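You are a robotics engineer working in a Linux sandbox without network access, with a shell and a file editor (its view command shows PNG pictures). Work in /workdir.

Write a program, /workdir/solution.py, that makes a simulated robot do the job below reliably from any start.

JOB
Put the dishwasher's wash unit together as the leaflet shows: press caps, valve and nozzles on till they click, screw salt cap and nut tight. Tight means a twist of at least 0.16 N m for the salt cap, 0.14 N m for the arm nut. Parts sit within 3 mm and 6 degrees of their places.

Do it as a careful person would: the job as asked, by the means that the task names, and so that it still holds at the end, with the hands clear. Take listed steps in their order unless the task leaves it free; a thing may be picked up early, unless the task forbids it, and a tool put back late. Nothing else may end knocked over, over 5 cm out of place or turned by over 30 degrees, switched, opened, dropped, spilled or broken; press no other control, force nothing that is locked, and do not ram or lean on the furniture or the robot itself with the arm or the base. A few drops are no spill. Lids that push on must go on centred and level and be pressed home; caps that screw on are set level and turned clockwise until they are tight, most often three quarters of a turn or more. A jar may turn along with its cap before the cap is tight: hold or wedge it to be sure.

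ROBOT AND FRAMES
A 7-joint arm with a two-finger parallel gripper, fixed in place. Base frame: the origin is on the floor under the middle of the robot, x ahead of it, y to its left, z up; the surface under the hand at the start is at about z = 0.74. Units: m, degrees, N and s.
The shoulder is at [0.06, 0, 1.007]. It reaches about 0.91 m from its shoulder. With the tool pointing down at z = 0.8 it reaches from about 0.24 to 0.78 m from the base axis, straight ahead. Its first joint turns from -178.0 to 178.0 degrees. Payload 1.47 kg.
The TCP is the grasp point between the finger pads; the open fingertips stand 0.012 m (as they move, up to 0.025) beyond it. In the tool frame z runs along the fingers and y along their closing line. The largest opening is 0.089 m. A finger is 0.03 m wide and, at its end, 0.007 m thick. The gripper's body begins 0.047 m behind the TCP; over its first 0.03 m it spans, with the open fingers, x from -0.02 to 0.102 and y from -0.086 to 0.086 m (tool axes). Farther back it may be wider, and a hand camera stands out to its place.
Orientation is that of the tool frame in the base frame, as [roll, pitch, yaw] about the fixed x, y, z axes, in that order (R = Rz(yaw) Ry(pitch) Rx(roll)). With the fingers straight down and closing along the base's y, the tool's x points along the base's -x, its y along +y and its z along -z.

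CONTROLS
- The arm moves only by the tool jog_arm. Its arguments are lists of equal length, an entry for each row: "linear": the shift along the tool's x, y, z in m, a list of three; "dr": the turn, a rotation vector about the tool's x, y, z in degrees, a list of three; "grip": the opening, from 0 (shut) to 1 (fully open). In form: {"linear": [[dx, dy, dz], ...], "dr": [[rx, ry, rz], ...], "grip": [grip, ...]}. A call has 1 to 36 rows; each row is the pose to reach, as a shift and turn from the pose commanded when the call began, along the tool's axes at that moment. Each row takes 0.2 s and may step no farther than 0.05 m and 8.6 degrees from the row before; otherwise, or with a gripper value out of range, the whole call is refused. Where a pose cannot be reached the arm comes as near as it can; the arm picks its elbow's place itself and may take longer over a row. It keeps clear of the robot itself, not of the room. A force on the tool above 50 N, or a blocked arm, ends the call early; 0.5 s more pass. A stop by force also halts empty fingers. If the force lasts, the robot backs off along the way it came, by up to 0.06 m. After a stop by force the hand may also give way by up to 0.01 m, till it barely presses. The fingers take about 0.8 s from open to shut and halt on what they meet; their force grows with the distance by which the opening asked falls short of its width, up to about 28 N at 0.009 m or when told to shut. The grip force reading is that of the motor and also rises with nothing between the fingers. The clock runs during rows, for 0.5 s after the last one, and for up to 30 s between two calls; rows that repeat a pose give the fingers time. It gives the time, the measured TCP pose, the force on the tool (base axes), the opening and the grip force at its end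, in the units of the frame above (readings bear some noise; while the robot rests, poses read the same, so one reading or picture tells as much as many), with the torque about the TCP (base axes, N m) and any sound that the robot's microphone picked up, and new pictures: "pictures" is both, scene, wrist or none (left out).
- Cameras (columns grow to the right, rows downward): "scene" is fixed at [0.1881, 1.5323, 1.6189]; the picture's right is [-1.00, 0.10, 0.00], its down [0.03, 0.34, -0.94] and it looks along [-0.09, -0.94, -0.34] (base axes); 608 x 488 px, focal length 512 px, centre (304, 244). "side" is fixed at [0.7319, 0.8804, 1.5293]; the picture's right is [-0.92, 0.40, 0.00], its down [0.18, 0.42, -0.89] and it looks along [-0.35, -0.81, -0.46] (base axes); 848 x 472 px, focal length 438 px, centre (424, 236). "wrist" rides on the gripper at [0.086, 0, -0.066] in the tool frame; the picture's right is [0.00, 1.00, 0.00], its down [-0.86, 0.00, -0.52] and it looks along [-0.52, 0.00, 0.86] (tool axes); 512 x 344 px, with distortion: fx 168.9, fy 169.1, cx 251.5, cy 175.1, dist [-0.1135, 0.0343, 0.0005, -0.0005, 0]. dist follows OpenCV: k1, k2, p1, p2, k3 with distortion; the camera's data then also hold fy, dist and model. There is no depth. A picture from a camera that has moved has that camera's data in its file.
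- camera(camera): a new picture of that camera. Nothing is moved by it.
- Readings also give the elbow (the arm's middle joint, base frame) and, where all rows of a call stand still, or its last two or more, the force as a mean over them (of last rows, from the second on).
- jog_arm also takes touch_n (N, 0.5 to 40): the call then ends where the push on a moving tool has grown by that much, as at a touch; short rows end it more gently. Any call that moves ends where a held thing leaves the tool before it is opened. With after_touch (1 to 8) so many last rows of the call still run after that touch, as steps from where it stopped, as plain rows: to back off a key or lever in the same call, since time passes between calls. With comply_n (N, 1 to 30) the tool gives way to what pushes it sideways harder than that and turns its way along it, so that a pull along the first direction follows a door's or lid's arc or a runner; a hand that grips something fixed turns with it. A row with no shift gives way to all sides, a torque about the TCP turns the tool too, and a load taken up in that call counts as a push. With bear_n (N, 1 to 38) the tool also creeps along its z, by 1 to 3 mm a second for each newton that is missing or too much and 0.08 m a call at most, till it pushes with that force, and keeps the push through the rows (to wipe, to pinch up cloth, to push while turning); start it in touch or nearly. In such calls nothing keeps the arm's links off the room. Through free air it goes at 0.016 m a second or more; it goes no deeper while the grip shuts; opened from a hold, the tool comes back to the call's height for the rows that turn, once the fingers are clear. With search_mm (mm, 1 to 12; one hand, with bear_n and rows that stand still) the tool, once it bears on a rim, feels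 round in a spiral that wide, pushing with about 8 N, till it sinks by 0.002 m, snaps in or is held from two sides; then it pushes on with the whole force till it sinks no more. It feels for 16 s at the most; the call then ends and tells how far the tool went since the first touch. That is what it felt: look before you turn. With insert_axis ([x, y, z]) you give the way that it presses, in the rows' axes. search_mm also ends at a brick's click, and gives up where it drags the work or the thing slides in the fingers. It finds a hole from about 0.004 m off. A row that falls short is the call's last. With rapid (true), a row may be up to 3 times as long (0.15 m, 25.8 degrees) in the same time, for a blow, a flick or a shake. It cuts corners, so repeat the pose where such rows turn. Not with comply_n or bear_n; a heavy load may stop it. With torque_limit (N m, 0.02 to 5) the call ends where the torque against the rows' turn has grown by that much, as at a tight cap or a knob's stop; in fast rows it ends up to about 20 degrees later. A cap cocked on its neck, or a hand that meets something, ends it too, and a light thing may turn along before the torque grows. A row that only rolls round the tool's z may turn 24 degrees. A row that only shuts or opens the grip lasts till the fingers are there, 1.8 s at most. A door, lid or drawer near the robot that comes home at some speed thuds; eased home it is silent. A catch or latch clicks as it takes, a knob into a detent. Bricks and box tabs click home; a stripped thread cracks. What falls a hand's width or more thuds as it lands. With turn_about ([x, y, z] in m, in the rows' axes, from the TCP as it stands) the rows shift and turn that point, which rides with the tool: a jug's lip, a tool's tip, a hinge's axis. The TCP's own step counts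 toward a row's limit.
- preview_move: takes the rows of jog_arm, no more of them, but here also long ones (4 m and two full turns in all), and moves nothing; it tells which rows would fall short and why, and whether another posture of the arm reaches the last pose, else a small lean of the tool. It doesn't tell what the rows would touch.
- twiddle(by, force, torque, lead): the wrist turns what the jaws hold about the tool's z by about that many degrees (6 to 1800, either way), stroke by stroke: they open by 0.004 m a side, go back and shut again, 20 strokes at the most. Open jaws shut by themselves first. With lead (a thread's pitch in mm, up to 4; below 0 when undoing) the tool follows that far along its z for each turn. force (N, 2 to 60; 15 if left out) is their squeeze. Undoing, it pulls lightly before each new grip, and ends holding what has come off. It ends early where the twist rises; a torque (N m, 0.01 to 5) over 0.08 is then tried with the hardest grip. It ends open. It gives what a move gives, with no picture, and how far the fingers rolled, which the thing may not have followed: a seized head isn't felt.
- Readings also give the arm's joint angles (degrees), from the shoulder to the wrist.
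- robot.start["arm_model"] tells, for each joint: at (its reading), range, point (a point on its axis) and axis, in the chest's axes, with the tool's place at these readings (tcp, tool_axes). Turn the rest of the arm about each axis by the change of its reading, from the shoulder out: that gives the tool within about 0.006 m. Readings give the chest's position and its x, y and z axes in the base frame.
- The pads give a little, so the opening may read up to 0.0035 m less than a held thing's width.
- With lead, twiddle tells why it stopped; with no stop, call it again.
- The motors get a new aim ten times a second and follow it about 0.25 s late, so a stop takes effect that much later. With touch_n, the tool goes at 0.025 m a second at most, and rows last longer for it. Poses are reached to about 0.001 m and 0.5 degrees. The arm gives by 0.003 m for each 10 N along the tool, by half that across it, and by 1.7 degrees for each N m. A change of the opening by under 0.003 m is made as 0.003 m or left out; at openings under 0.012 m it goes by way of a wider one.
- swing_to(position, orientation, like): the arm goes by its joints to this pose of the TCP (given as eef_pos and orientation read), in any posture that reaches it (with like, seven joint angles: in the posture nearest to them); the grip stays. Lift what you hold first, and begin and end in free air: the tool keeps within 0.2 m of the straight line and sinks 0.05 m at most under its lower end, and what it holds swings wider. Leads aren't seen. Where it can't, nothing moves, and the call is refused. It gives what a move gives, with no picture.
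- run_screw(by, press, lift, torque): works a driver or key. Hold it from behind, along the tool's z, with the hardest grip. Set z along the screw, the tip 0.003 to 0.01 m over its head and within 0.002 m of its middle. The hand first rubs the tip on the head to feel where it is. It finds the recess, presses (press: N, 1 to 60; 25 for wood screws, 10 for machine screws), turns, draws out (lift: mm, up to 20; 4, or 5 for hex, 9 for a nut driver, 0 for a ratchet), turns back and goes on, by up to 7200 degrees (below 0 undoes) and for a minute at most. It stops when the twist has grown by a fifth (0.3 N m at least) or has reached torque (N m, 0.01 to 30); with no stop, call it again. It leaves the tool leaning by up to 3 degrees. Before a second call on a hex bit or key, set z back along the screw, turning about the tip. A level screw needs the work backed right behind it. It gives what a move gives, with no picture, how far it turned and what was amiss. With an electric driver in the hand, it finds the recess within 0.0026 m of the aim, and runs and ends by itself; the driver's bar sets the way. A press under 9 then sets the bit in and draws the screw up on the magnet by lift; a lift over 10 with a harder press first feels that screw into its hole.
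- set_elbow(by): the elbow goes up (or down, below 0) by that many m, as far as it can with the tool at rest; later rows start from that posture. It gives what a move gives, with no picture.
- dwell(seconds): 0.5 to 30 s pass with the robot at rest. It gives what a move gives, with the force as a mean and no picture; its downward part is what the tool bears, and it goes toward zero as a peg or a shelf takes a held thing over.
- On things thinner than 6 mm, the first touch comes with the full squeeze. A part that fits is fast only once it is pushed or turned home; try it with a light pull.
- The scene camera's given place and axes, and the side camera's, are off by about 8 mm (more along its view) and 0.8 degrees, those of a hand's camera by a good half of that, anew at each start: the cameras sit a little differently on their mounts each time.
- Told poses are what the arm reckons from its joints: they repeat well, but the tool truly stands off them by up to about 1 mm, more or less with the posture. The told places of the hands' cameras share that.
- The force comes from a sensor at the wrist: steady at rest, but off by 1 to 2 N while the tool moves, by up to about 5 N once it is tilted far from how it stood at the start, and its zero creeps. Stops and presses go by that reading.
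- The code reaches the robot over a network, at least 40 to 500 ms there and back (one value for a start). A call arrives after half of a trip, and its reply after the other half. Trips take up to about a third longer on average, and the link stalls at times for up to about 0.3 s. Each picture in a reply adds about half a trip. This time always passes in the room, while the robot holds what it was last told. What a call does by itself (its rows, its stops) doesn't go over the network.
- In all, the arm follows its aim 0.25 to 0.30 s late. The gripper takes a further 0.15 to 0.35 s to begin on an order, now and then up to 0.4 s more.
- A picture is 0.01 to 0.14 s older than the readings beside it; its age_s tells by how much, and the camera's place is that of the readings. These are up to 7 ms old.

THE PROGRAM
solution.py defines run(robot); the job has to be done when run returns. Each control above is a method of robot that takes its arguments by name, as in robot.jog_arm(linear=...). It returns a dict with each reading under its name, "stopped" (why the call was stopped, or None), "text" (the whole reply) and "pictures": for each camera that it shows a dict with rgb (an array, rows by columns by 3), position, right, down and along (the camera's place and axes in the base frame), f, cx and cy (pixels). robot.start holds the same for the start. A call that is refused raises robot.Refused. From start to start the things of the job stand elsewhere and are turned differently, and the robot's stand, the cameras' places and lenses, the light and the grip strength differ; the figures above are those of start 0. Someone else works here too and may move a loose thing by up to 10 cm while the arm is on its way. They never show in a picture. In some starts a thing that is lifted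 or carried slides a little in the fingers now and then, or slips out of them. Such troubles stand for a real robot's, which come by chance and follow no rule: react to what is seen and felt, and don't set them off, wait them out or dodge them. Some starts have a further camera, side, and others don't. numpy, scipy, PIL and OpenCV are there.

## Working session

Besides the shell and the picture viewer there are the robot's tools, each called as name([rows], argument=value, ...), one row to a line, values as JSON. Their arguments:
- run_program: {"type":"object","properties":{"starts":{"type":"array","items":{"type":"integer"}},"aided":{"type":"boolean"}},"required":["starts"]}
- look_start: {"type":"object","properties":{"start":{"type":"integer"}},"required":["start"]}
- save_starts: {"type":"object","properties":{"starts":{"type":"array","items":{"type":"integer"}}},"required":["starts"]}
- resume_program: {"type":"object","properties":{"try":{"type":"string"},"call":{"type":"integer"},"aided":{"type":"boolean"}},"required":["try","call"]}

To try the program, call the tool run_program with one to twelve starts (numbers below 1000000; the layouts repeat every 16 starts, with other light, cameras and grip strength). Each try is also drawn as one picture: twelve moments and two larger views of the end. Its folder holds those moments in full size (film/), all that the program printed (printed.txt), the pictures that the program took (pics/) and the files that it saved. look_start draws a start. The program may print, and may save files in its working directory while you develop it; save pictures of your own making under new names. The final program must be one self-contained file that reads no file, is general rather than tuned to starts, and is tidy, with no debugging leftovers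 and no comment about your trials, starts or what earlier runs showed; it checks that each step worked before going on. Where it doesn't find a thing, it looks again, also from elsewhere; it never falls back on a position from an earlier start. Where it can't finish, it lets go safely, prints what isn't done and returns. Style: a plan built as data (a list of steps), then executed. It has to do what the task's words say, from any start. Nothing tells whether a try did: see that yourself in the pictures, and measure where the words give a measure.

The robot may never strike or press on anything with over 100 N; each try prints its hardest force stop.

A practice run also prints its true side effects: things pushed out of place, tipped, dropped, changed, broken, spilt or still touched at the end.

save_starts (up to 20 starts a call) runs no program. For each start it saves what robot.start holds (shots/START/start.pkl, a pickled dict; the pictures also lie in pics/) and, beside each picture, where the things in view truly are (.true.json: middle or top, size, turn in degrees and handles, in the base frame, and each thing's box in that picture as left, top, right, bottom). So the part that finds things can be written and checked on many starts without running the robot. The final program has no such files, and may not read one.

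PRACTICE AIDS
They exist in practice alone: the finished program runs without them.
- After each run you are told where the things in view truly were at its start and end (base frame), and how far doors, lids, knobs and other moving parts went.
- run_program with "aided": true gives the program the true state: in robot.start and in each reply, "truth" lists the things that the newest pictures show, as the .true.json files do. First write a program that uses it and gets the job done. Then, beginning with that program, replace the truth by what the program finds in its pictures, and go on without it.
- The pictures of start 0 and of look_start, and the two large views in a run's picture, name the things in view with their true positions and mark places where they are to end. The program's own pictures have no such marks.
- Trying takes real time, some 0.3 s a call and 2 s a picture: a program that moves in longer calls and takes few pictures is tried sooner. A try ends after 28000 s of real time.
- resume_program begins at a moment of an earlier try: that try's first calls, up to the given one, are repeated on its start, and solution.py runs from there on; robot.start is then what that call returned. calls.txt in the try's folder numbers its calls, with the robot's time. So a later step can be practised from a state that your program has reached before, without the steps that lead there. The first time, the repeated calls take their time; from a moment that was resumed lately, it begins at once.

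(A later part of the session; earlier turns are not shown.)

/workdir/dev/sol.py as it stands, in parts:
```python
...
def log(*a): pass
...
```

```bash
cd /workdir/dev && cat noz3.py && python3 noz3.py 011 | cut -c1-200
```

```text
import re,glob,sys,numpy as np
num=lambda s:[float(x) for x in re.findall(r'-?\d+\.?\d*',s)]
for want in (45,77,109):
  for f in sorted(glob.glob(f'/workdir/runs/{sys.argv[1]}_start*/log.txt')):
    L=open(f).read().split('\n');h=''
    for i,l in enumerate(L):
        if l.startswith('====='): h=l
        if 'nozzle' not in h or abs(num(h)[0])!=want or not l.startswith('   sinks'): continue
        j=i
        while 'X begin' not in L[j]: j-=1
        s=''
        for m in L[j:i]:
            if m.startswith('   X'): v=num(m[m.index(' e '):]); s+='%4.1f@%2.0f '%(v[2],v[5]); d=v[2]
            elif ' p[' in m: z=num(m[m.index(' p['):])[2]
        s+='| '
        for m in L[i+1:i+30]:
            if 'X missed' in m: s+='miss '
            if ' p[' in m and 'jog_arm' in m and s.count(';')<2: v=num(m[m.index(' p['):]); s+='%4.1f@%2.0f;'%(d+z-v[2],v[5])
            if 'top met' in m: s+='| %4.1f '%(8.2-num(m)[2])
            if m.startswith('   press ') and 'aim' not in m: v=num(m); s+='%4.1f@%2.0f '%(8.2-v[6],v[3])
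            if 'heard' in m: s+='H'
            if 'TROUBLE' in m or 'X touch' in m or m.startswith('====='): break
        print(want,f.split('/')[3][9:],i,s)
45 17 844  0.5@ 3  0.8@ 8  1.1@16  1.4@19 | miss  1.1@ 8; 0.9@ 3;
45 17 1137  0.8@ 4  1.9@ 7  3.1@15  4.6@19 |  3.8@ 5; 3.5@ 1;|  2.2  2.9@ 7  3.7@16  4.7@22  5.8@28 H 9.5@28 
45 18 756  1.0@ 4  2.1@ 8  3.1@15  4.6@19 |  3.9@ 4; 3.6@-1;|  1.9  2.7@ 7  3.6@17  4.6@22  5.5@28 H 9.3@29 
45 19 690  0.7@ 4  1.0@ 9  2.0@15  4.9@16 |  4.6@ 6; 5.3@ 0;
45 19 767  0.6@ 3  2.3@ 8  3.1@14  4.6@19 |  4.2@ 7; 3.6@ 0;|  2.2  3.2@ 7  3.8@15  4.8@22 H 9.1@23 
45 19 836  0.9@ 3  1.9@ 7  3.3@14  5.1@17 |  4.6@ 7; 5.1@ 0;|  2.4  2.9@ 7  3.8@14 H 8.6@17 
45 21 729  1.3@ 4  2.4@ 9  3.6@17  5.0@19 |  4.1@ 6; 3.8@ 1;|  1.6  2.4@ 8  3.1@17  4.2@23 H 8.4@25 
45 22 653  1.0@ 3  2.2@ 8  3.4@14  5.2@18 |  4.8@ 8; 4.2@-0;|  3.4  3.8@ 6  4.6@14  6.2@21 H10.1@22 
45 23 922  1.0@ 3  2.1@ 8  3.0@14  3.9@18 |  3.5@ 9; 1.3@ 0;| 10.3 11.1@ 6 11.9@12 12.5@21 13.0@27 13.7@34 14.0@39 
45 23 1028 -1.9@ 4 -1.1@ 8 -0.3@14  0.2@20 | miss -0.9@ 9;-1.6@ 4;
45 23 1063 -1.3@ 1 -0.6@ 7  0.2@14  0.7@18 | miss -0.2@14;-0.7@ 8;
45 23 1098 -1.9@ 4 -1.1@ 9 -0.5@14  0.2@20 | miss -0.7@ 9;-1.6@ 4;
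45 23 1171 -2.3@ 0 -1.6@ 6 -0.8@12 -0.3@18 | miss -1.0@13;-1.6@ 9;
45 23 1206 -2.5@ 4 -1.7@ 8 -1.0@13 -0.5@18 | miss -1.4@ 8;-2.0@ 4;
45 24 708  0.8@ 4  2.3@ 9  3.1@16  4.5@18 |  3.8@ 3; 3.6@-0;|  2.7  3.6@ 8  4.4@16  5.8@23 H 9.7@24 
45 24 777  0.9@ 4  2.2@ 9  2.9@14  4.6@18 |  4.1@ 6; 4.8@-0;|  3.0  3.6@ 7  4.0@15  5.4@22 H 8.8@22 
45 29 644  0.6@ 3  2.2@ 8  4.1@13  5.1@17 |  4.7@ 8; 3.9@ 0;|  2.4  2.8@ 6  3.6@13 H 8.3@16 
45 29 711  0.8@ 3  1.9@ 8  2.7@14  3.4@18 | miss  3.7@ 8;-1.8@ 0;
45 29 839  0.6@ 3  1.8@ 8  3.0@15  4.3@18 |  3.7@ 7; 3.1@ 0;|  2.2  2.7@ 7  3.6@15  4.5@21 H 9.1@24 
45 30 690  1.1@ 3  2.2@ 8  4.5@14  5.5@20 |  4.6@ 5; 3.8@-0;|  2.3  3.1@ 8  4.4@16 H 8.8@18 
45 30 757  1.2@ 3  2.5@ 9  4.5@14  5.4@20 |  4.9@ 6; 4.1@ 0;|  2.5  3.1@ 8  4.2@16 H 8.5@16 
45 31 634  1.0@ 3  2.4@ 9  3.3@15  5.0@19 |  4.4@ 6; 4.9@ 1;|  2.1  3.0@ 8  4.1@16  5.2@22 H 8.8@25 
45 32 640  0.6@ 4  1.0@ 9  2.2@14  7.6@13 |  7.0@ 4; 5.8@ 0;| 10.2 11.2@ 7 12.0@14 12.5@23 12.9@29 13.4@35 13.7@40 
45 32 772 -2.5@ 3 -1.0@ 9 -0.4@17  0.0@23 | miss -1.3@ 6;-2.8@ 1;
45 32 1312  1.4@ 3  2.6@ 9  3.4@15  4.8@19 |  4.4@ 5; 4.4@ 0;|  2.2  3.0@ 8  3.6@16  4.6@21  5.6@28 H 9.4@30 
77 17 1436  2.9@ 4  4.1@ 8  6.2@12  9.4@18 |  9.4@ 2;H 9.3@ 1;
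77 18 827  2.3@ 3  3.7@ 8  5.0@13  5.9@18 |  5.1@ 9; 3.2@-0;| 10.7 11.4@ 6 12.1@14 13.0@20 13.5@28 13.7@34 14.1@40 
77 18 933  2.4@ 3  3.1@ 8  4.3@14  4.8@18 | miss  4.2@ 8; 0.2@ 0;
77 18 968  2.6@ 3  3.7@ 8  5.1@14  5.6@18 | miss  4.9@ 9; 0.6@ 1;
77 18 1003  2.4@ 4  4.1@ 7  5.2@12  6.1@19 |  5.2@ 8; 3.6@-0;
77 19 903  2.6@ 4  3.9@ 8  5.2@14  6.9@18 |  6.0@ 7; 4.9@ 0;|  3.6  4.5@ 7  5.8@14  7.2@21 H11.6@23 
77 21 798  2.3@ 3  3.9@ 8  6.1@15  7.1@19 |  6.2@ 6; 5.1@ 1;|  2.7  4.2@ 8  5.5@16  7.0@21 H10.8@24 
77 21 867  2.3@ 4  3.9@ 8  5.2@14  7.3@20 |  5.7@ 5; 5.0@ 1;|  3.0  4.4@ 8  5.3@16  6.4@21 H11.0@23 
77 22 822  2.4@ 3  4.3@ 8  5.5@14  7.4@18 |  6.5@ 6; 5.5@ 0;|  4.5  5.5@ 8  7.0@15  8.4@21 H12.8@23 
77 23 1502  2.6@ 3  4.2@ 8  5.3@14  7.2@17 |  6.2@ 8; 5.4@-0;|  3.6  4.7@ 7  5.9@14  7.7@21 H11.6@23 
77 24 847  2.4@ 4  4.1@ 8  5.3@15  7.1@19 |  5.9@ 5; 5.0@-0;|  3.9  5.3@ 9  6.2@15  8.0@23 H11.9@24 
77 29 908  2.1@ 3  3.8@ 7  5.4@13  6.1@18 |  5.3@ 8; 3.3@ 0;| 11.9 12.7@ 6 14.1@13 15.0@20 15.7@27 16.2@33 17.0@39 
77 29 1129 -5.1@ 3 -4.0@ 7  1.0@10  4.0@14 |  3.5@10; 3.6@-0;|  2.5  3.2@ 7  4.9@14  6.3@19  7.0@27  7.4@33  7.9@39 
77 30 824  2.7@ 4  4.3@ 7  6.8@14  8.2@19 |  6.9@ 6; 5.9@-0;|  3.7  5.0@ 8  6.4@14 H10.9@17 
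77 30 891  2.4@ 4  3.9@ 8  5.5@15  7.0@18 |  5.9@ 6; 4.7@-0;|  3.6  4.9@ 8  5.9@15  7.5@21 H11.5@24 
77 32 1410  2.1@ 3  3.9@ 8  5.2@14  7.2@18 |  6.3@ 8; 5.0@ 0;|  3.8  4.9@ 7  5.8@14  7.3@21 H11.8@23 
77 32 1479  2.5@ 3  4.1@ 8  5.4@14  7.2@18 |  6.2@ 7; 5.3@-0;|  3.7  4.8@ 8  5.9@15  7.4@21 H11.5@24 
109 17 1713  4.3@ 4  6.1@ 7  7.7@13 10.1@19 |  7.9@ 6; 7.4@ 1;|  5.2  6.9@ 7  8.3@14 10.3@21 H14.8@22 
109 19 1101  3.7@ 4  5.7@ 7  7.6@14  9.5@18 |  8.1@ 7; 6.0@ 0;|  4.9  6.5@ 6  8.2@14  9.8@20 H14.6@22 
109 19 1170  3.4@ 3  5.3@ 7  7.1@13  9.2@17 |  8.0@ 8; 5.9@ 0;|  4.6  5.9@ 6  7.6@13  9.5@19 H13.9@21 
109 22 891  3.8@ 3  5.6@ 6  7.5@12  9.0@16 |  7.8@ 9; 5.5@ 0;| 10.6 11.8@ 6 13.2@12 13.8@19 14.8@26 15.7@33 16.1@38 
109 22 1024  3.9@ 3  5.0@ 7  6.3@12  7.5@17 | miss  7.0@ 9; 3.9@ 1;
109 22 1123  4.7@ 3  6.1@ 6  8.9@10 10.7@16 |  9.6@ 9; 8.8@-0;|  6.5  7.5@ 5  9.2@11 11.5@17 14.1@23 H15.1@31 
109 23 1571  3.5@ 3  5.7@ 6  7.4@11  9.6@16 |  8.5@ 8; 7.6@ 0;|  5.1  6.5@ 6  7.4@12  9.5@18 H13.6@22 
109 23 1640  4.3@ 4  5.7@ 7  7.8@12 10.1@18 |  8.6@ 7; 8.1@-0;|  4.7  6.7@ 7  8.1@13 10.4@19 H14.6@23 
109 24 993  3.5@ 3  5.9@ 8  7.3@13  9.5@19 |  7.8@ 6; 7.4@-0;|  4.9  6.9@ 8  8.3@15 10.3@22 11.9@28 H15.7@28 
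109 24 1064  3.6@ 3  5.4@ 7  7.5@13  9.4@17 |  8.3@ 8; 6.5@-0;|  5.5  6.7@ 6  8.2@13 10.5@20 H14.7@22 
109 30 960  4.0@ 4  5.9@ 7  7.9@14 10.3@18 |  8.4@ 6; 7.4@ 0;|  5.2  6.8@ 7  8.6@14 H13.3@17 
109 32 1548  3.5@ 3  5.7@ 7  7.5@13  9.5@17 |  8.1@ 8; 7.4@ 0;|  4.8  6.6@ 7  8.0@14 10.0@20 H14.3@22 
109 32 1617  3.9@ 4  5.4@ 7  6.9@13  9.5@18 |  7.8@ 7; 6.9@ 0;|  4.9  6.6@ 7  8.4@14  9.9@20 H14.8@23 
```

```bash
cd /workdir/dev && python3 - <<'E'
import re,glob
num=lambda s:[float(x) for x in re.findall(r'-?\d+\.?\d*',s)]
for what in ('valve','nozzle'):
  for f in sorted(glob.glob('/workdir/runs/011_start*/log.txt')):
    h='';s=''
    for i,l in enumerate(open(f)):
        if l.startswith('====='): h=l
        if what not in h or not l.startswith('   X'): continue
        tag=l.split()[1];v=num(l[l.index(' e '):])
        if tag=='touch': 
            if s: print(s)
            s=f"{f.split('/')[3][9:]} {num(h)[0]:4.0f} "
        if what=='valve': s+=f"{tag[:2]}{v[2]:4.1f}@{v[5]:.0f} " if tag!='begin' else f"e{v[0]:4.1f},{v[1]:4.1f} {v[2]:4.1f}@{v[5]:.0f} "
        elif tag in('touch','loaded','slid','begin'): s+=f"{tag[:2]} {v[0]:4.1f},{v[1]:4.1f} F{v[3]:4.1f},{v[5]:.0f}| "
        elif tag=='missed': s+='MISS'
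        elif tag=='push23': s+=f"p23 {v[0]:4.1f},{v[1]:4.1f} F{v[3]:4.1f},{v[4]:4.1f} "
    if s: print(s)
E
```

```text
17  -32 to-0.6@1 lo-0.3@3 sl-0.3@3 e 0.5, 1.5  0.6@3 pu 1.6@8 pu 3.3@13 pu 4.5@20 
18  -32 to 0.8@1 lo 0.7@3 sl 0.7@3 e-0.2,-0.5  1.0@4 pu 1.8@7 pu 3.6@13 pu 4.8@18 
19  -32 to-0.6@-0 lo 0.8@3 sl 0.8@2 e-0.1,-0.4  0.8@4 pu 2.3@10 pu 3.8@15 pu 4.7@20 
20  -32 to 1.6@-1 lo 1.6@3 sl 1.6@3 e 0.4, 0.0  1.9@4 pu 3.2@7 pu 7.5@9 
21  -32 to-0.4@2 lo 0.1@2 sl 0.1@2 e 0.5,-0.5  0.6@3 pu 2.1@10 pu 3.8@16 pu 4.5@21 
22  -32 to 0.4@1 lo 0.3@3 sl 0.3@3 e-0.1, 0.3  0.7@4 pu 1.7@8 pu 3.4@13 pu 4.4@19 
23  -32 to-0.5@0 lo-0.1@2 sl-0.1@2 e-0.2,-0.3  0.8@3 pu 2.2@8 pu 3.5@12 pu 4.6@18 
24  -32 to 0.2@1 lo 0.5@3 sl 0.5@3 e-0.5,-0.5  0.6@4 pu 2.1@10 pu 3.6@16 pu 4.6@21 
29  -32 to 0.5@1 lo 0.4@3 sl 0.4@3 e 0.4,-0.7  0.8@3 pu 1.6@7 pu 2.3@13 pu 3.8@17 
30  -32 to 1.8@-1 lo 2.1@4 sl 2.1@4 e 0.1,-0.2  2.1@4 pu 3.5@7 pu 7.4@9 
31  -32 to 1.3@-0 lo 1.3@3 sl 1.3@3 e 0.7,-0.3  1.8@4 pu 3.6@8 pu 8.0@8 
32  -32 to 0.8@0 lo 1.1@3 sl 1.1@3 e-0.4, 0.1  1.1@4 pu 3.3@9 pu 5.1@17 pu 8.8@13 
17  -45 to  4.1, 0.4 F-0.4,1| lo  4.2, 2.2 F 0.7,3| sl  0.4, 1.0 F 0.7,3| be  0.6, 0.2 F 0.7,3| p23  0.8, 1.0 F 1.5, 0.3 MISS
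17  -45 to  3.3,-2.2 F 0.3,1| lo  3.1,-2.1 F 1.0,3| sl -1.2,-2.3 F 1.0,3| MISS
17  -45 to  3.9,-0.5 F 0.2,1| lo  3.2,-1.5 F 0.3,3| sl -0.5,-1.4 F-0.4,3| MISS
17  -45 to  4.0,-1.4 F 0.0,1| lo  4.0,-0.8 F 0.7,3| sl -0.1,-1.3 F-0.9,3| MISS
17  -45 to  4.1,-0.6 F-0.7,1| lo  3.5,-1.8 F 0.1,3| sl -1.1,-1.9 F 0.9,2| MISS
17  -45 to  4.2,-0.6 F 0.3,1| lo  4.0,-0.9 F 1.1,2| sl -0.4,-1.2 F-0.3,3| MISS
17  -45 to  4.7, 0.8 F 0.5,1| lo  3.8, 0.7 F 1.0,3| sl  0.3, 1.2 F 1.2,3| be  0.5,-1.2 F 1.4,3| p23  0.9,-1.0 F 5.5, 0.4 
17   45 to  3.5, 0.0 F-0.1,2| lo  4.1,-0.4 F-0.2,3| sl  1.2, 0.0 F 1.4,3| be  0.6,-2.0 F 1.6,4| p23  0.8,-2.5 F 0.0,-0.2 
17   77 to  3.9,-0.3 F-0.2,1| lo  4.5,-0.4 F-0.9,3| sl  0.7,-0.2 F-0.0,3| be  1.1,-0.9 F 0.6,4| p23  1.1,-0.8 F-1.2, 0.1 
17  109 to  4.2, 0.6 F 0.0,1| lo  4.0, 0.4 F 0.9,3| sl  0.8, 0.4 F 0.8,3| be  0.7,-1.8 F 1.3,4| p23  0.8,-2.0 F-0.5,-0.0 
18  -45 to  4.5,-0.7 F 0.0,1| lo  4.4,-0.6 F 0.9,3| sl -0.1,-0.4 F-0.6,3| be -0.1, 0.1 F-1.1,4| p23 -0.8, 0.6 F 3.1,-0.6 
18   45 to  4.7,-0.5 F 0.0,1| lo  5.3,-0.5 F-0.3,3| sl  2.2,-0.5 F 0.3,4| be -0.3,-0.4 F 0.2,4| p23 -0.4,-0.8 F-0.5, 0.6 
18  -77 to  3.9, 0.4 F 0.1,1| lo  4.0, 0.4 F-0.7,3| sl -0.2, 0.3 F 1.8,2| be -0.4, 0.1 F 1.9,3| p23  0.1, 0.4 F 1.4, 0.0 
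18  -77 to  4.2, 0.1 F-0.2,1| lo  4.0, 0.2 F 0.5,3| sl -0.0, 0.5 F 1.3,3| be -0.2, 0.4 F 0.9,3| p23 -0.1,-0.2 F 3.2,-0.5 MISS
18  -77 to  4.1, 0.6 F 0.3,1| lo  4.1, 0.4 F 1.2,3| sl -0.1, 0.7 F 1.1,3| be -0.1, 0.6 F 1.0,3| p23  0.4, 0.6 F 3.4,-0.3 MISS
18  -77 to  3.9, 1.2 F 0.1,1| lo  3.7, 1.4 F 1.0,3| sl  0.8, 1.4 F 3.6,2| be  0.8, 1.2 F 3.5,4| p23  1.2, 0.4 F 2.5,-0.1 
18 -109 to  4.0, 0.7 F 0.4,1| lo  3.6, 1.0 F 1.0,3| sl  0.5, 0.7 F 3.1,2| be  0.2, 0.7 F 2.6,3| p23 -0.1, 2.2 F 8.1,-0.2 
18  109 to  3.7,-0.1 F-0.3,1| lo  3.7, 0.0 F 0.7,3| sl  0.8,-0.3 F 1.8,3| be  0.8, 0.2 F 1.1,4| p23  0.5,-1.2 F-4.7, 0.4 
19  -45 to  4.2,-0.6 F 0.2,1| lo  4.0,-0.6 F 0.1,3| sl  1.6,-0.3 F 1.4,4| be  1.6,-0.5 F 1.2,4| p23  3.7,-1.1 F 2.7, 2.0 
19  -45 to  3.7, 0.5 F 0.3,1| lo  3.6, 0.5 F 0.4,3| sl  0.9, 0.6 F 1.0,3| be  0.6, 1.9 F 1.1,3| p23 -0.1, 1.1 F-0.0, 0.3 
19   45 to  4.2, 0.2 F 0.1,1| lo  3.5, 0.5 F 0.9,3| sl  1.1, 0.2 F 1.3,3| be  1.4,-0.1 F 1.1,3| p23  1.4, 0.5 F 1.0,-0.5 
19  -77 to  4.6, 0.2 F 0.0,2| lo  4.6, 0.6 F 0.1,3| sl  0.7, 0.3 F-0.0,3| be  0.6,-0.2 F 0.4,4| p23  0.5,-0.7 F-0.5, 1.0 
19 -109 to  3.4, 0.5 F 0.3,2| lo  3.5, 0.3 F 0.0,3| sl  1.0,-0.3 F 1.6,3| be  0.9,-0.0 F 1.9,4| p23  0.9,-0.9 F 0.7, 0.7 
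19  109 to  4.2,-0.8 F-0.1,1| lo  4.5,-1.2 F 0.2,3| sl  1.7,-0.7 F 2.9,2| be  1.7,-0.5 F 2.9,3| p23  2.0, 1.2 F 3.0,-0.9 
21  -45 to  4.0,-0.2 F 0.1,1| lo  4.2,-0.3 F 0.4,3| sl -0.1,-0.7 F 0.5,3| be  0.5,-0.5 F 0.2,3| p23  0.2,-1.4 F 0.5, 1.3 
21   45 to  5.0, 0.1 F 0.0,1| lo  5.0, 0.1 F-0.1,3| sl  1.2, 0.9 F-0.1,3| be  0.9, 0.2 F 0.3,4| p23  0.7, 0.0 F 0.8, 0.1 
21  -77 to  4.8,-0.3 F-0.0,1| lo  5.0,-0.5 F 0.2,3| sl  0.8,-0.8 F 0.9,3| be  0.8,-0.4 F 0.8,3| p23  0.6,-0.6 F 0.7, 0.2 
21   77 to  4.1,-0.9 F 0.4,1| lo  4.5,-1.2 F-0.1,3| sl  1.3,-0.4 F 2.3,3| be  0.8,-0.1 F 2.3,4| p23  1.0,-0.3 F 0.6, 0.2 
21 -109 to  3.8,-0.0 F-0.3,2| lo  3.8, 0.2 F-0.1,4| sl  1.3, 0.4 F 2.6,3| be  1.3, 0.1 F 2.0,3| p23  1.2,-2.6 F 2.1, 1.1 
21  109 to  3.6,-0.4 F 0.2,2| lo  3.8,-0.4 F-0.2,3| sl  1.2, 0.6 F 3.2,2| be  1.4, 0.3 F 2.4,3| p23  1.3, 2.6 F 1.3,-0.8 
22  -45 to  4.7,-0.2 F 0.1,1| lo  4.7,-0.3 F 0.7,3| sl  0.9,-0.5 F 1.5,3| be  0.1, 0.1 F 2.4,3| p23  0.4,-0.1 F 2.9, 0.8 
22   45 to  2.5, 0.6 F-0.0,1| lo  2.6, 0.3 F-0.4,3| sl  0.4, 0.4 F 1.4,2| be  0.1, 0.4 F 1.7,4| p23  0.1, 1.4 F-2.1,-1.0 
22  -77 to  2.8,-0.1 F-0.2,1| lo  3.2, 0.2 F-0.6,3| sl  0.6,-1.0 F 2.3,2| be  0.6,-0.6 F 2.8,3| p23  0.4,-2.0 F 6.3, 0.9 
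22   77 to  3.0,-0.3 F-0.1,1| lo  3.7,-0.4 F 0.1,3| sl  0.4,-0.6 F 0.4,4| be  0.7,-0.4 F 0.3,3| p23  0.7, 0.3 F-0.6, 0.4 
22 -109 to  3.7,-0.8 F 0.2,2| lo  3.5,-0.9 F 1.0,3| sl  1.3,-1.5 F 3.9,2| be  1.4,-0.1 F 4.0,3| p23  1.4,-1.0 F 5.5, 0.4 
22 -109 to  3.9,-2.0 F 0.0,2| lo  4.2,-2.1 F 0.6,3| sl  1.6,-2.1 F 3.7,2| MISS
22 -109 to  4.1,-0.1 F 0.1,2| lo  3.7,-0.2 F 0.5,3| sl  1.2,-0.2 F 4.1,2| be  1.5, 0.3 F 3.4,3| p23  1.9,-0.3 F 5.1, 0.7 MISS
22 -109 to  3.4,-9.9 F 0.1,2| lo  2.7,-9.8 F 1.2,3| sl -0.8,-10.0 F 2.2,3| MISS
22 -109 to  4.4,-0.1 F-0.1,2| lo  3.6,-0.2 F 0.1,2| sl  0.4,-0.5 F 2.3,2| be  0.2,-0.4 F 2.5,3| p23  0.1,-1.8 F 4.8, 0.3 
23  -45 to  3.5, 0.4 F-0.7,1| lo  3.0,-0.7 F 0.3,3| sl  0.2,-0.3 F 1.6,3| be -0.2, 0.7 F 1.5,3| p23  0.0, 0.8 F 3.3,-0.9 
23  -45 to  4.0, 0.9 F 0.2,1| lo  3.4, 1.1 F 0.2,2| sl -1.3, 0.1 F-0.0,3| be -1.3,-1.3 F 0.1,4| p23 -3.0,-2.1 F 0.2,-1.5 MISS
23  -45 to  5.8,-0.3 F 0.4,-3| lo  3.2,-1.0 F-0.4,1| sl  0.1, 0.2 F 0.5,-2| be -0.2,-0.7 F 1.5,1| p23  0.5,-0.3 F 3.8,-1.1 MISS
23  -45 to  4.0,-0.2 F 0.3,1| lo  3.4,-0.7 F 1.1,3| sl -0.6,-0.4 F 1.1,2| be -0.4,-2.0 F 0.6,4| p23 -2.6,-3.3 F 0.3,-1.1 MISS
23  -45 to  4.5,-1.0 F 0.1,-3| lo  4.3,-1.6 F-0.6,1| sl -0.5,-0.8 F 0.5,-3| be -0.6,-1.5 F 0.9,0| p23  0.6,-0.8 F 2.1,-0.5 MISS
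23  -45 to  4.7, 1.1 F 0.5,1| lo  4.5, 1.5 F 0.5,2| sl -0.0, 0.9 F-0.4,4| be  0.0, 0.9 F-0.4,4| p23 -1.2, 0.5 F-0.4,-1.6 MISS
23  -45 to  4.2,-1.7 F-0.4,0| lo  3.8,-1.2 F 0.8,2| sl -0.8,-1.6 F-0.4,3| MISS
23   45 to  3.7, 0.3 F-0.4,2| lo  4.1, 0.2 F-0.4,3| sl -0.2,-0.7 F 0.6,3| be -0.2,-0.4 F 1.1,4| p23 -0.0,-1.2 F-2.7, 1.8 
23  -77 to  3.8, 0.4 F-0.1,1| lo  3.2, 0.3 F 0.4,2| sl  0.9, 2.2 F 3.6,2| be  0.8, 0.6 F 2.9,3| p23  0.4, 2.3 F 3.8,-0.5 
23   77 to  3.7, 0.2 F 0.2,1| lo  3.8, 0.6 F-0.5,3| sl  1.2, 0.6 F 1.1,2| be  1.4, 0.9 F 1.3,3| p23  1.3,-0.5 F-0.4, 0.3 
23 -109 to  4.5,-0.9 F-0.0,2| lo  4.3,-0.4 F 0.8,2| sl  1.4,-0.7 F 2.6,2| be  1.1, 0.2 F 2.9,3| p23  1.2, 2.0 F 4.2, 0.2 
23  109 to  4.2, 1.2 F 0.3,2| lo  4.4, 1.0 F-0.6,3| sl  1.4, 0.8 F 0.4,3| be  1.6, 0.6 F 1.2,4| p23  1.5,-0.5 F-0.4, 0.1 
24  -45 to  3.2, 0.3 F 0.3,1| lo  3.4, 0.2 F-0.0,4| sl  0.2,-0.1 F 0.6,3| be  0.1,-0.4 F 1.4,4| p23  0.1,-0.0 F-0.4,-0.3 
24   45 to  4.4, 0.1 F-0.2,1| lo  3.9, 1.3 F 0.3,3| sl  0.0, 1.4 F 1.2,3| be -0.1, 1.1 F 1.3,4| p23 -0.1, 1.1 F 2.4,-0.1 
24  -77 to  4.0, 0.9 F-0.1,2| lo  4.8, 0.8 F-0.4,4| sl  0.8, 1.3 F 0.0,3| be  0.9, 0.2 F-0.6,4| p23  1.0, 0.1 F-0.3,-0.2 
24   77 to  4.7, 0.4 F 0.1,1| lo  4.5, 0.4 F 0.8,3| sl  0.9, 0.5 F 2.5,2| MISS
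24   77 to  4.1,-2.5 F 0.1,2| lo  4.0,-2.4 F 1.2,3| sl  0.7,-2.1 F 2.0,3| be  0.8, 0.0 F 3.3,3| p23  0.8,-0.3 F 4.2,-0.7 
24 -109 to  4.2, 0.4 F-0.1,2| lo  4.7, 0.2 F-0.0,3| sl  2.1,-0.1 F 2.6,4| be  1.8,-0.1 F 1.3,3| p23  1.7, 0.1 F 0.4,-0.3 
24  109 to  4.0, 0.1 F 0.1,1| lo  4.0,-0.1 F 0.9,2| sl  1.3,-0.5 F 1.9,3| be  0.9, 0.4 F 3.1,3| p23  0.8, 0.1 F 3.4, 0.1 
29  -45 to  4.1, 0.1 F-0.2,1| lo  4.1, 0.0 F-0.5,3| sl  0.4, 0.2 F 1.6,3| be  0.4,-0.5 F 1.3,3| p23  0.5, 0.7 F 0.9,-1.3 
29   45 to  4.0, 0.2 F 0.1,1| lo  3.8,-0.1 F 0.1,3| sl  0.3, 0.1 F 0.6,3| be -0.1,-0.3 F 1.4,3| p23  0.4,-1.1 F 0.6, 1.4 MISS
29   45 to  4.7,-0.5 F 0.5,1| lo  4.5,-1.0 F 0.5,3| sl  3.2,-0.8 F 2.8,3| MISS
29   45 to  5.2,-0.7 F 0.3,1| lo  5.3,-1.0 F 0.5,3| sl  4.3,-1.4 F 3.0,4| MISS
29   45 to  5.3, 0.8 F 0.1,1| lo  5.2, 0.8 F 0.5,3| sl  1.9, 0.8 F 0.9,4| be -0.2,-0.2 F-0.4,3| p23  0.1,-0.9 F 0.5, 0.9 
29  -77 to  4.7,-0.3 F-0.1,1| lo  4.4, 0.1 F 0.6,3| sl  0.9, 0.1 F 0.9,3| be  1.0,-0.3 F 1.6,3| p23  1.0, 1.2 F 0.9,-1.0 
29  -77 to  5.3,-0.4 F-0.9,-1| lo  5.5, 0.1 F-0.4,1| sl  2.7, 0.3 F 0.5,1| MISS
29  -77 to  6.3,-1.3 F-1.7,-2| lo  7.3,-2.6 F-0.6,1| sl  5.5,-2.0 F 1.6,0| MISS
29  -77 to  6.7,-1.3 F-0.8,-2| lo  6.8,-0.7 F 0.2,2| sl  6.3,-0.3 F 3.3,2| MISS
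29  -77 to  4.9, 0.6 F-0.5,-1| lo  3.9, 0.4 F 0.9,1| sl  1.4, 0.6 F 1.4,2| be  0.8, 1.0 F 1.5,3| p23 -5.8, 2.8 F-4.1,-0.9 
29 -109 to  4.2, 0.3 F 0.4,1| lo  4.0,-0.1 F 0.1,2| sl  1.0,-0.1 F 2.5,2| be  1.1,-0.5 F 2.6,3| p23  0.8, 2.6 F 2.5,-0.9 
29  109 to  4.7, 0.8 F 0.2,2| lo  4.5, 0.9 F 0.2,3| sl  0.9, 0.9 F 2.3,3| be  0.8, 0.2 F 2.9,3| p23  0.5,-2.6 F 1.8, 1.1 
30  -45 to  3.9,-0.0 F 0.2,1| lo  4.2, 0.2 F-0.0,3| sl  0.5, 0.3 F 0.8,3| be  0.3, 1.2 F 0.8,3| p23  0.6, 1.3 F 0.7, 0.1 
30   45 to  3.8, 0.7 F-0.1,1| lo  4.0, 0.9 F-0.2,3| sl  1.1, 0.7 F 1.5,3| be  0.5, 1.1 F 1.8,3| p23  0.5, 1.1 F 1.6,-0.6 
30  -77 to  4.9,-0.7 F-0.1,1| lo  5.0,-0.7 F-0.0,3| sl  1.2,-0.6 F 0.7,3| be  0.7, 0.5 F 0.3,4| p23  0.6, 0.7 F 0.1, 0.2 
30   77 to  4.6, 1.2 F 0.1,1| lo  4.8, 1.3 F-0.0,3| sl  1.3, 1.2 F 1.4,3| be  1.6, 0.1 F 1.3,4| p23  1.5,-0.1 F 0.8, 0.2 
30 -109 to  4.6,-0.0 F-0.1,2| lo  4.5,-0.1 F-0.2,3| sl  1.3, 0.4 F 1.4,3| be  1.5,-0.0 F 1.6,4| p23  1.0, 0.8 F 0.9,-0.2 
30  109 to  4.4,-0.1 F 0.2,2| lo  4.3,-0.1 F-0.1,3| sl  1.1,-0.4 F 2.8,3| be  1.5,-0.2 F 2.8,4| p23  1.2,-1.8 F 1.0, 1.5 
31  -45 to  4.1, 0.2 F 0.1,1| lo  4.1, 0.1 F 1.0,3| sl  0.1,-0.3 F 0.1,3| be  0.2,-0.3 F 1.7,3| p23  0.3, 0.3 F 2.4,-0.0 
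31   45 to  3.4,-0.1 F 0.2,1| lo  3.9,-0.3 F 0.5,3| sl  0.2, 0.0 F 0.0,3| be -0.0, 0.1 F-0.2,4| p23 -0.2, 0.3 F-4.1,-0.6 
31  -77 to  4.4,-0.1 F 0.0,1| lo  4.0,-0.1 F 0.3,3| sl  0.1,-0.2 F 2.6,2| be  0.1,-0.3 F 2.1,3| p23 -0.1,-1.4 F 4.7, 0.9 
32  -45 to  5.4,-0.2 F 0.1,1| lo  5.2,-0.0 F 0.1,3| sl  1.8, 0.0 F 1.5,3| be  1.5,-0.2 F 1.3,4| p23  2.3,-1.8 F 2.3, 2.0 
32  -45 to  4.7,-0.6 F 0.5,-1| lo  4.6,-0.1 F 0.7,3| sl  3.3,-0.2 F 3.3,3| MISS
32  -45 to  4.0,-0.1 F 0.3,-1| lo  4.2,-1.2 F 0.8,3| sl  2.2,-0.8 F 3.6,3| be  1.8, 0.3 F 3.0,3| p23  2.9,-0.3 F 3.1,-0.8 MISS
32  -45 to  3.8, 4.0 F 1.9,-5| lo  4.2, 3.8 F 1.8,2| sl  1.2, 3.8 F 3.1,2| MISS
32  -45 to  4.5, 3.1 F 0.2,-5| lo  4.9, 3.3 F 0.9,2| sl  2.6, 3.0 F 3.0,2| MISS
32  -45 to  5.7, 1.1 F 0.9,-3| lo  6.2, 1.0 F 2.0,2| sl  4.7, 1.2 F 4.5,2| MISS
32  -45 to  3.9, 1.9 F 0.9,-2| lo  4.0, 1.8 F-0.1,4| sl  3.5, 1.6 F 3.9,3| MISS
32  -45 to  5.2, 1.5 F 1.0,-4| lo  5.5, 1.4 F 0.6,2| sl  4.1, 1.3 F 4.6,2| MISS
32  -45 to  6.1, 0.5 F 0.6,-5| lo  6.3, 0.6 F 0.1,2| sl  6.0, 0.5 F 5.1,2| MISS
32  -45 to  5.4, 1.6 F 0.8,-3| lo  5.9, 1.7 F 0.3,2| sl  4.8, 1.6 F 4.4,2| MISS
32  -45 to  4.9, 1.1 F-0.0,-4| lo  5.2, 1.1 F-1.0,2| sl  4.6, 0.8 F 3.5,2| MISS
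32  -45 to  6.2, 1.3 F 0.3,-4| lo  6.4, 0.8 F 0.2,2| sl  5.3, 0.7 F 5.2,2| MISS
32  -45 to  6.2, 1.3 F 0.9,-4| lo  6.2, 1.7 F 0.7,3| sl  5.2, 1.6 F 4.6,3| MISS
32  -45 to  5.1, 0.8 F-1.0,-4| lo  5.7, 0.9 F 0.2,1| sl  5.1, 1.1 F 3.6,2| MISS
32  -45 to  4.8, 1.5 F 0.8,-3| lo  5.8, 1.6 F 0.5,2| sl  4.7, 1.1 F 4.3,2| MISS
32  -45 to  5.0, 1.4 F 0.8,-4| lo  5.2, 1.3 F 1.7,2| sl  4.3, 1.6 F 5.1,2| MISS
32   45 to  4.3,-0.5 F-0.1,1| lo  4.0,-0.7 F-0.0,3| sl  0.4,-0.3 F-0.1,2| be  0.4,-0.8 F 0.1,3| p23  0.3,-0.9 F 0.5,-0.9 
32  -77 to  4.3, 0.0 F 0.1,1| lo  5.2, 0.2 F 0.2,3| sl  3.0, 0.2 F 1.6,4| MISS
32  -77 to  4.9,-0.3 F-0.1,1| lo  5.1,-0.2 F-0.4,3| sl  1.4,-0.0 F-0.1,3| be  1.1, 0.9 F 0.7,3| p23  1.4, 0.5 F 0.0,-0.3 
32   77 to  4.3,-0.3 F 0.0,1| lo  4.2,-0.3 F-0.1,3| sl  0.8,-0.1 F 0.2,2| be  1.0,-0.3 F 0.1,3| p23  0.8, 0.2 F 0.1,-0.8 
32 -109 to  4.3,-0.3 F 0.0,2| lo  4.7,-0.3 F-0.5,3| sl  1.6,-0.1 F 1.0,2| be  1.5,-0.0 F 1.2,3| p23  1.5,-1.3 F 1.9, 0.5 
32  109 to  4.0, 0.6 F-0.0,1| lo  4.4, 0.9 F-0.1,3| sl  1.2, 1.2 F 1.2,3| be  1.1,-0.0 F 1.7,4| p23  1.0, 0.6 F-0.1,-1.1 
```

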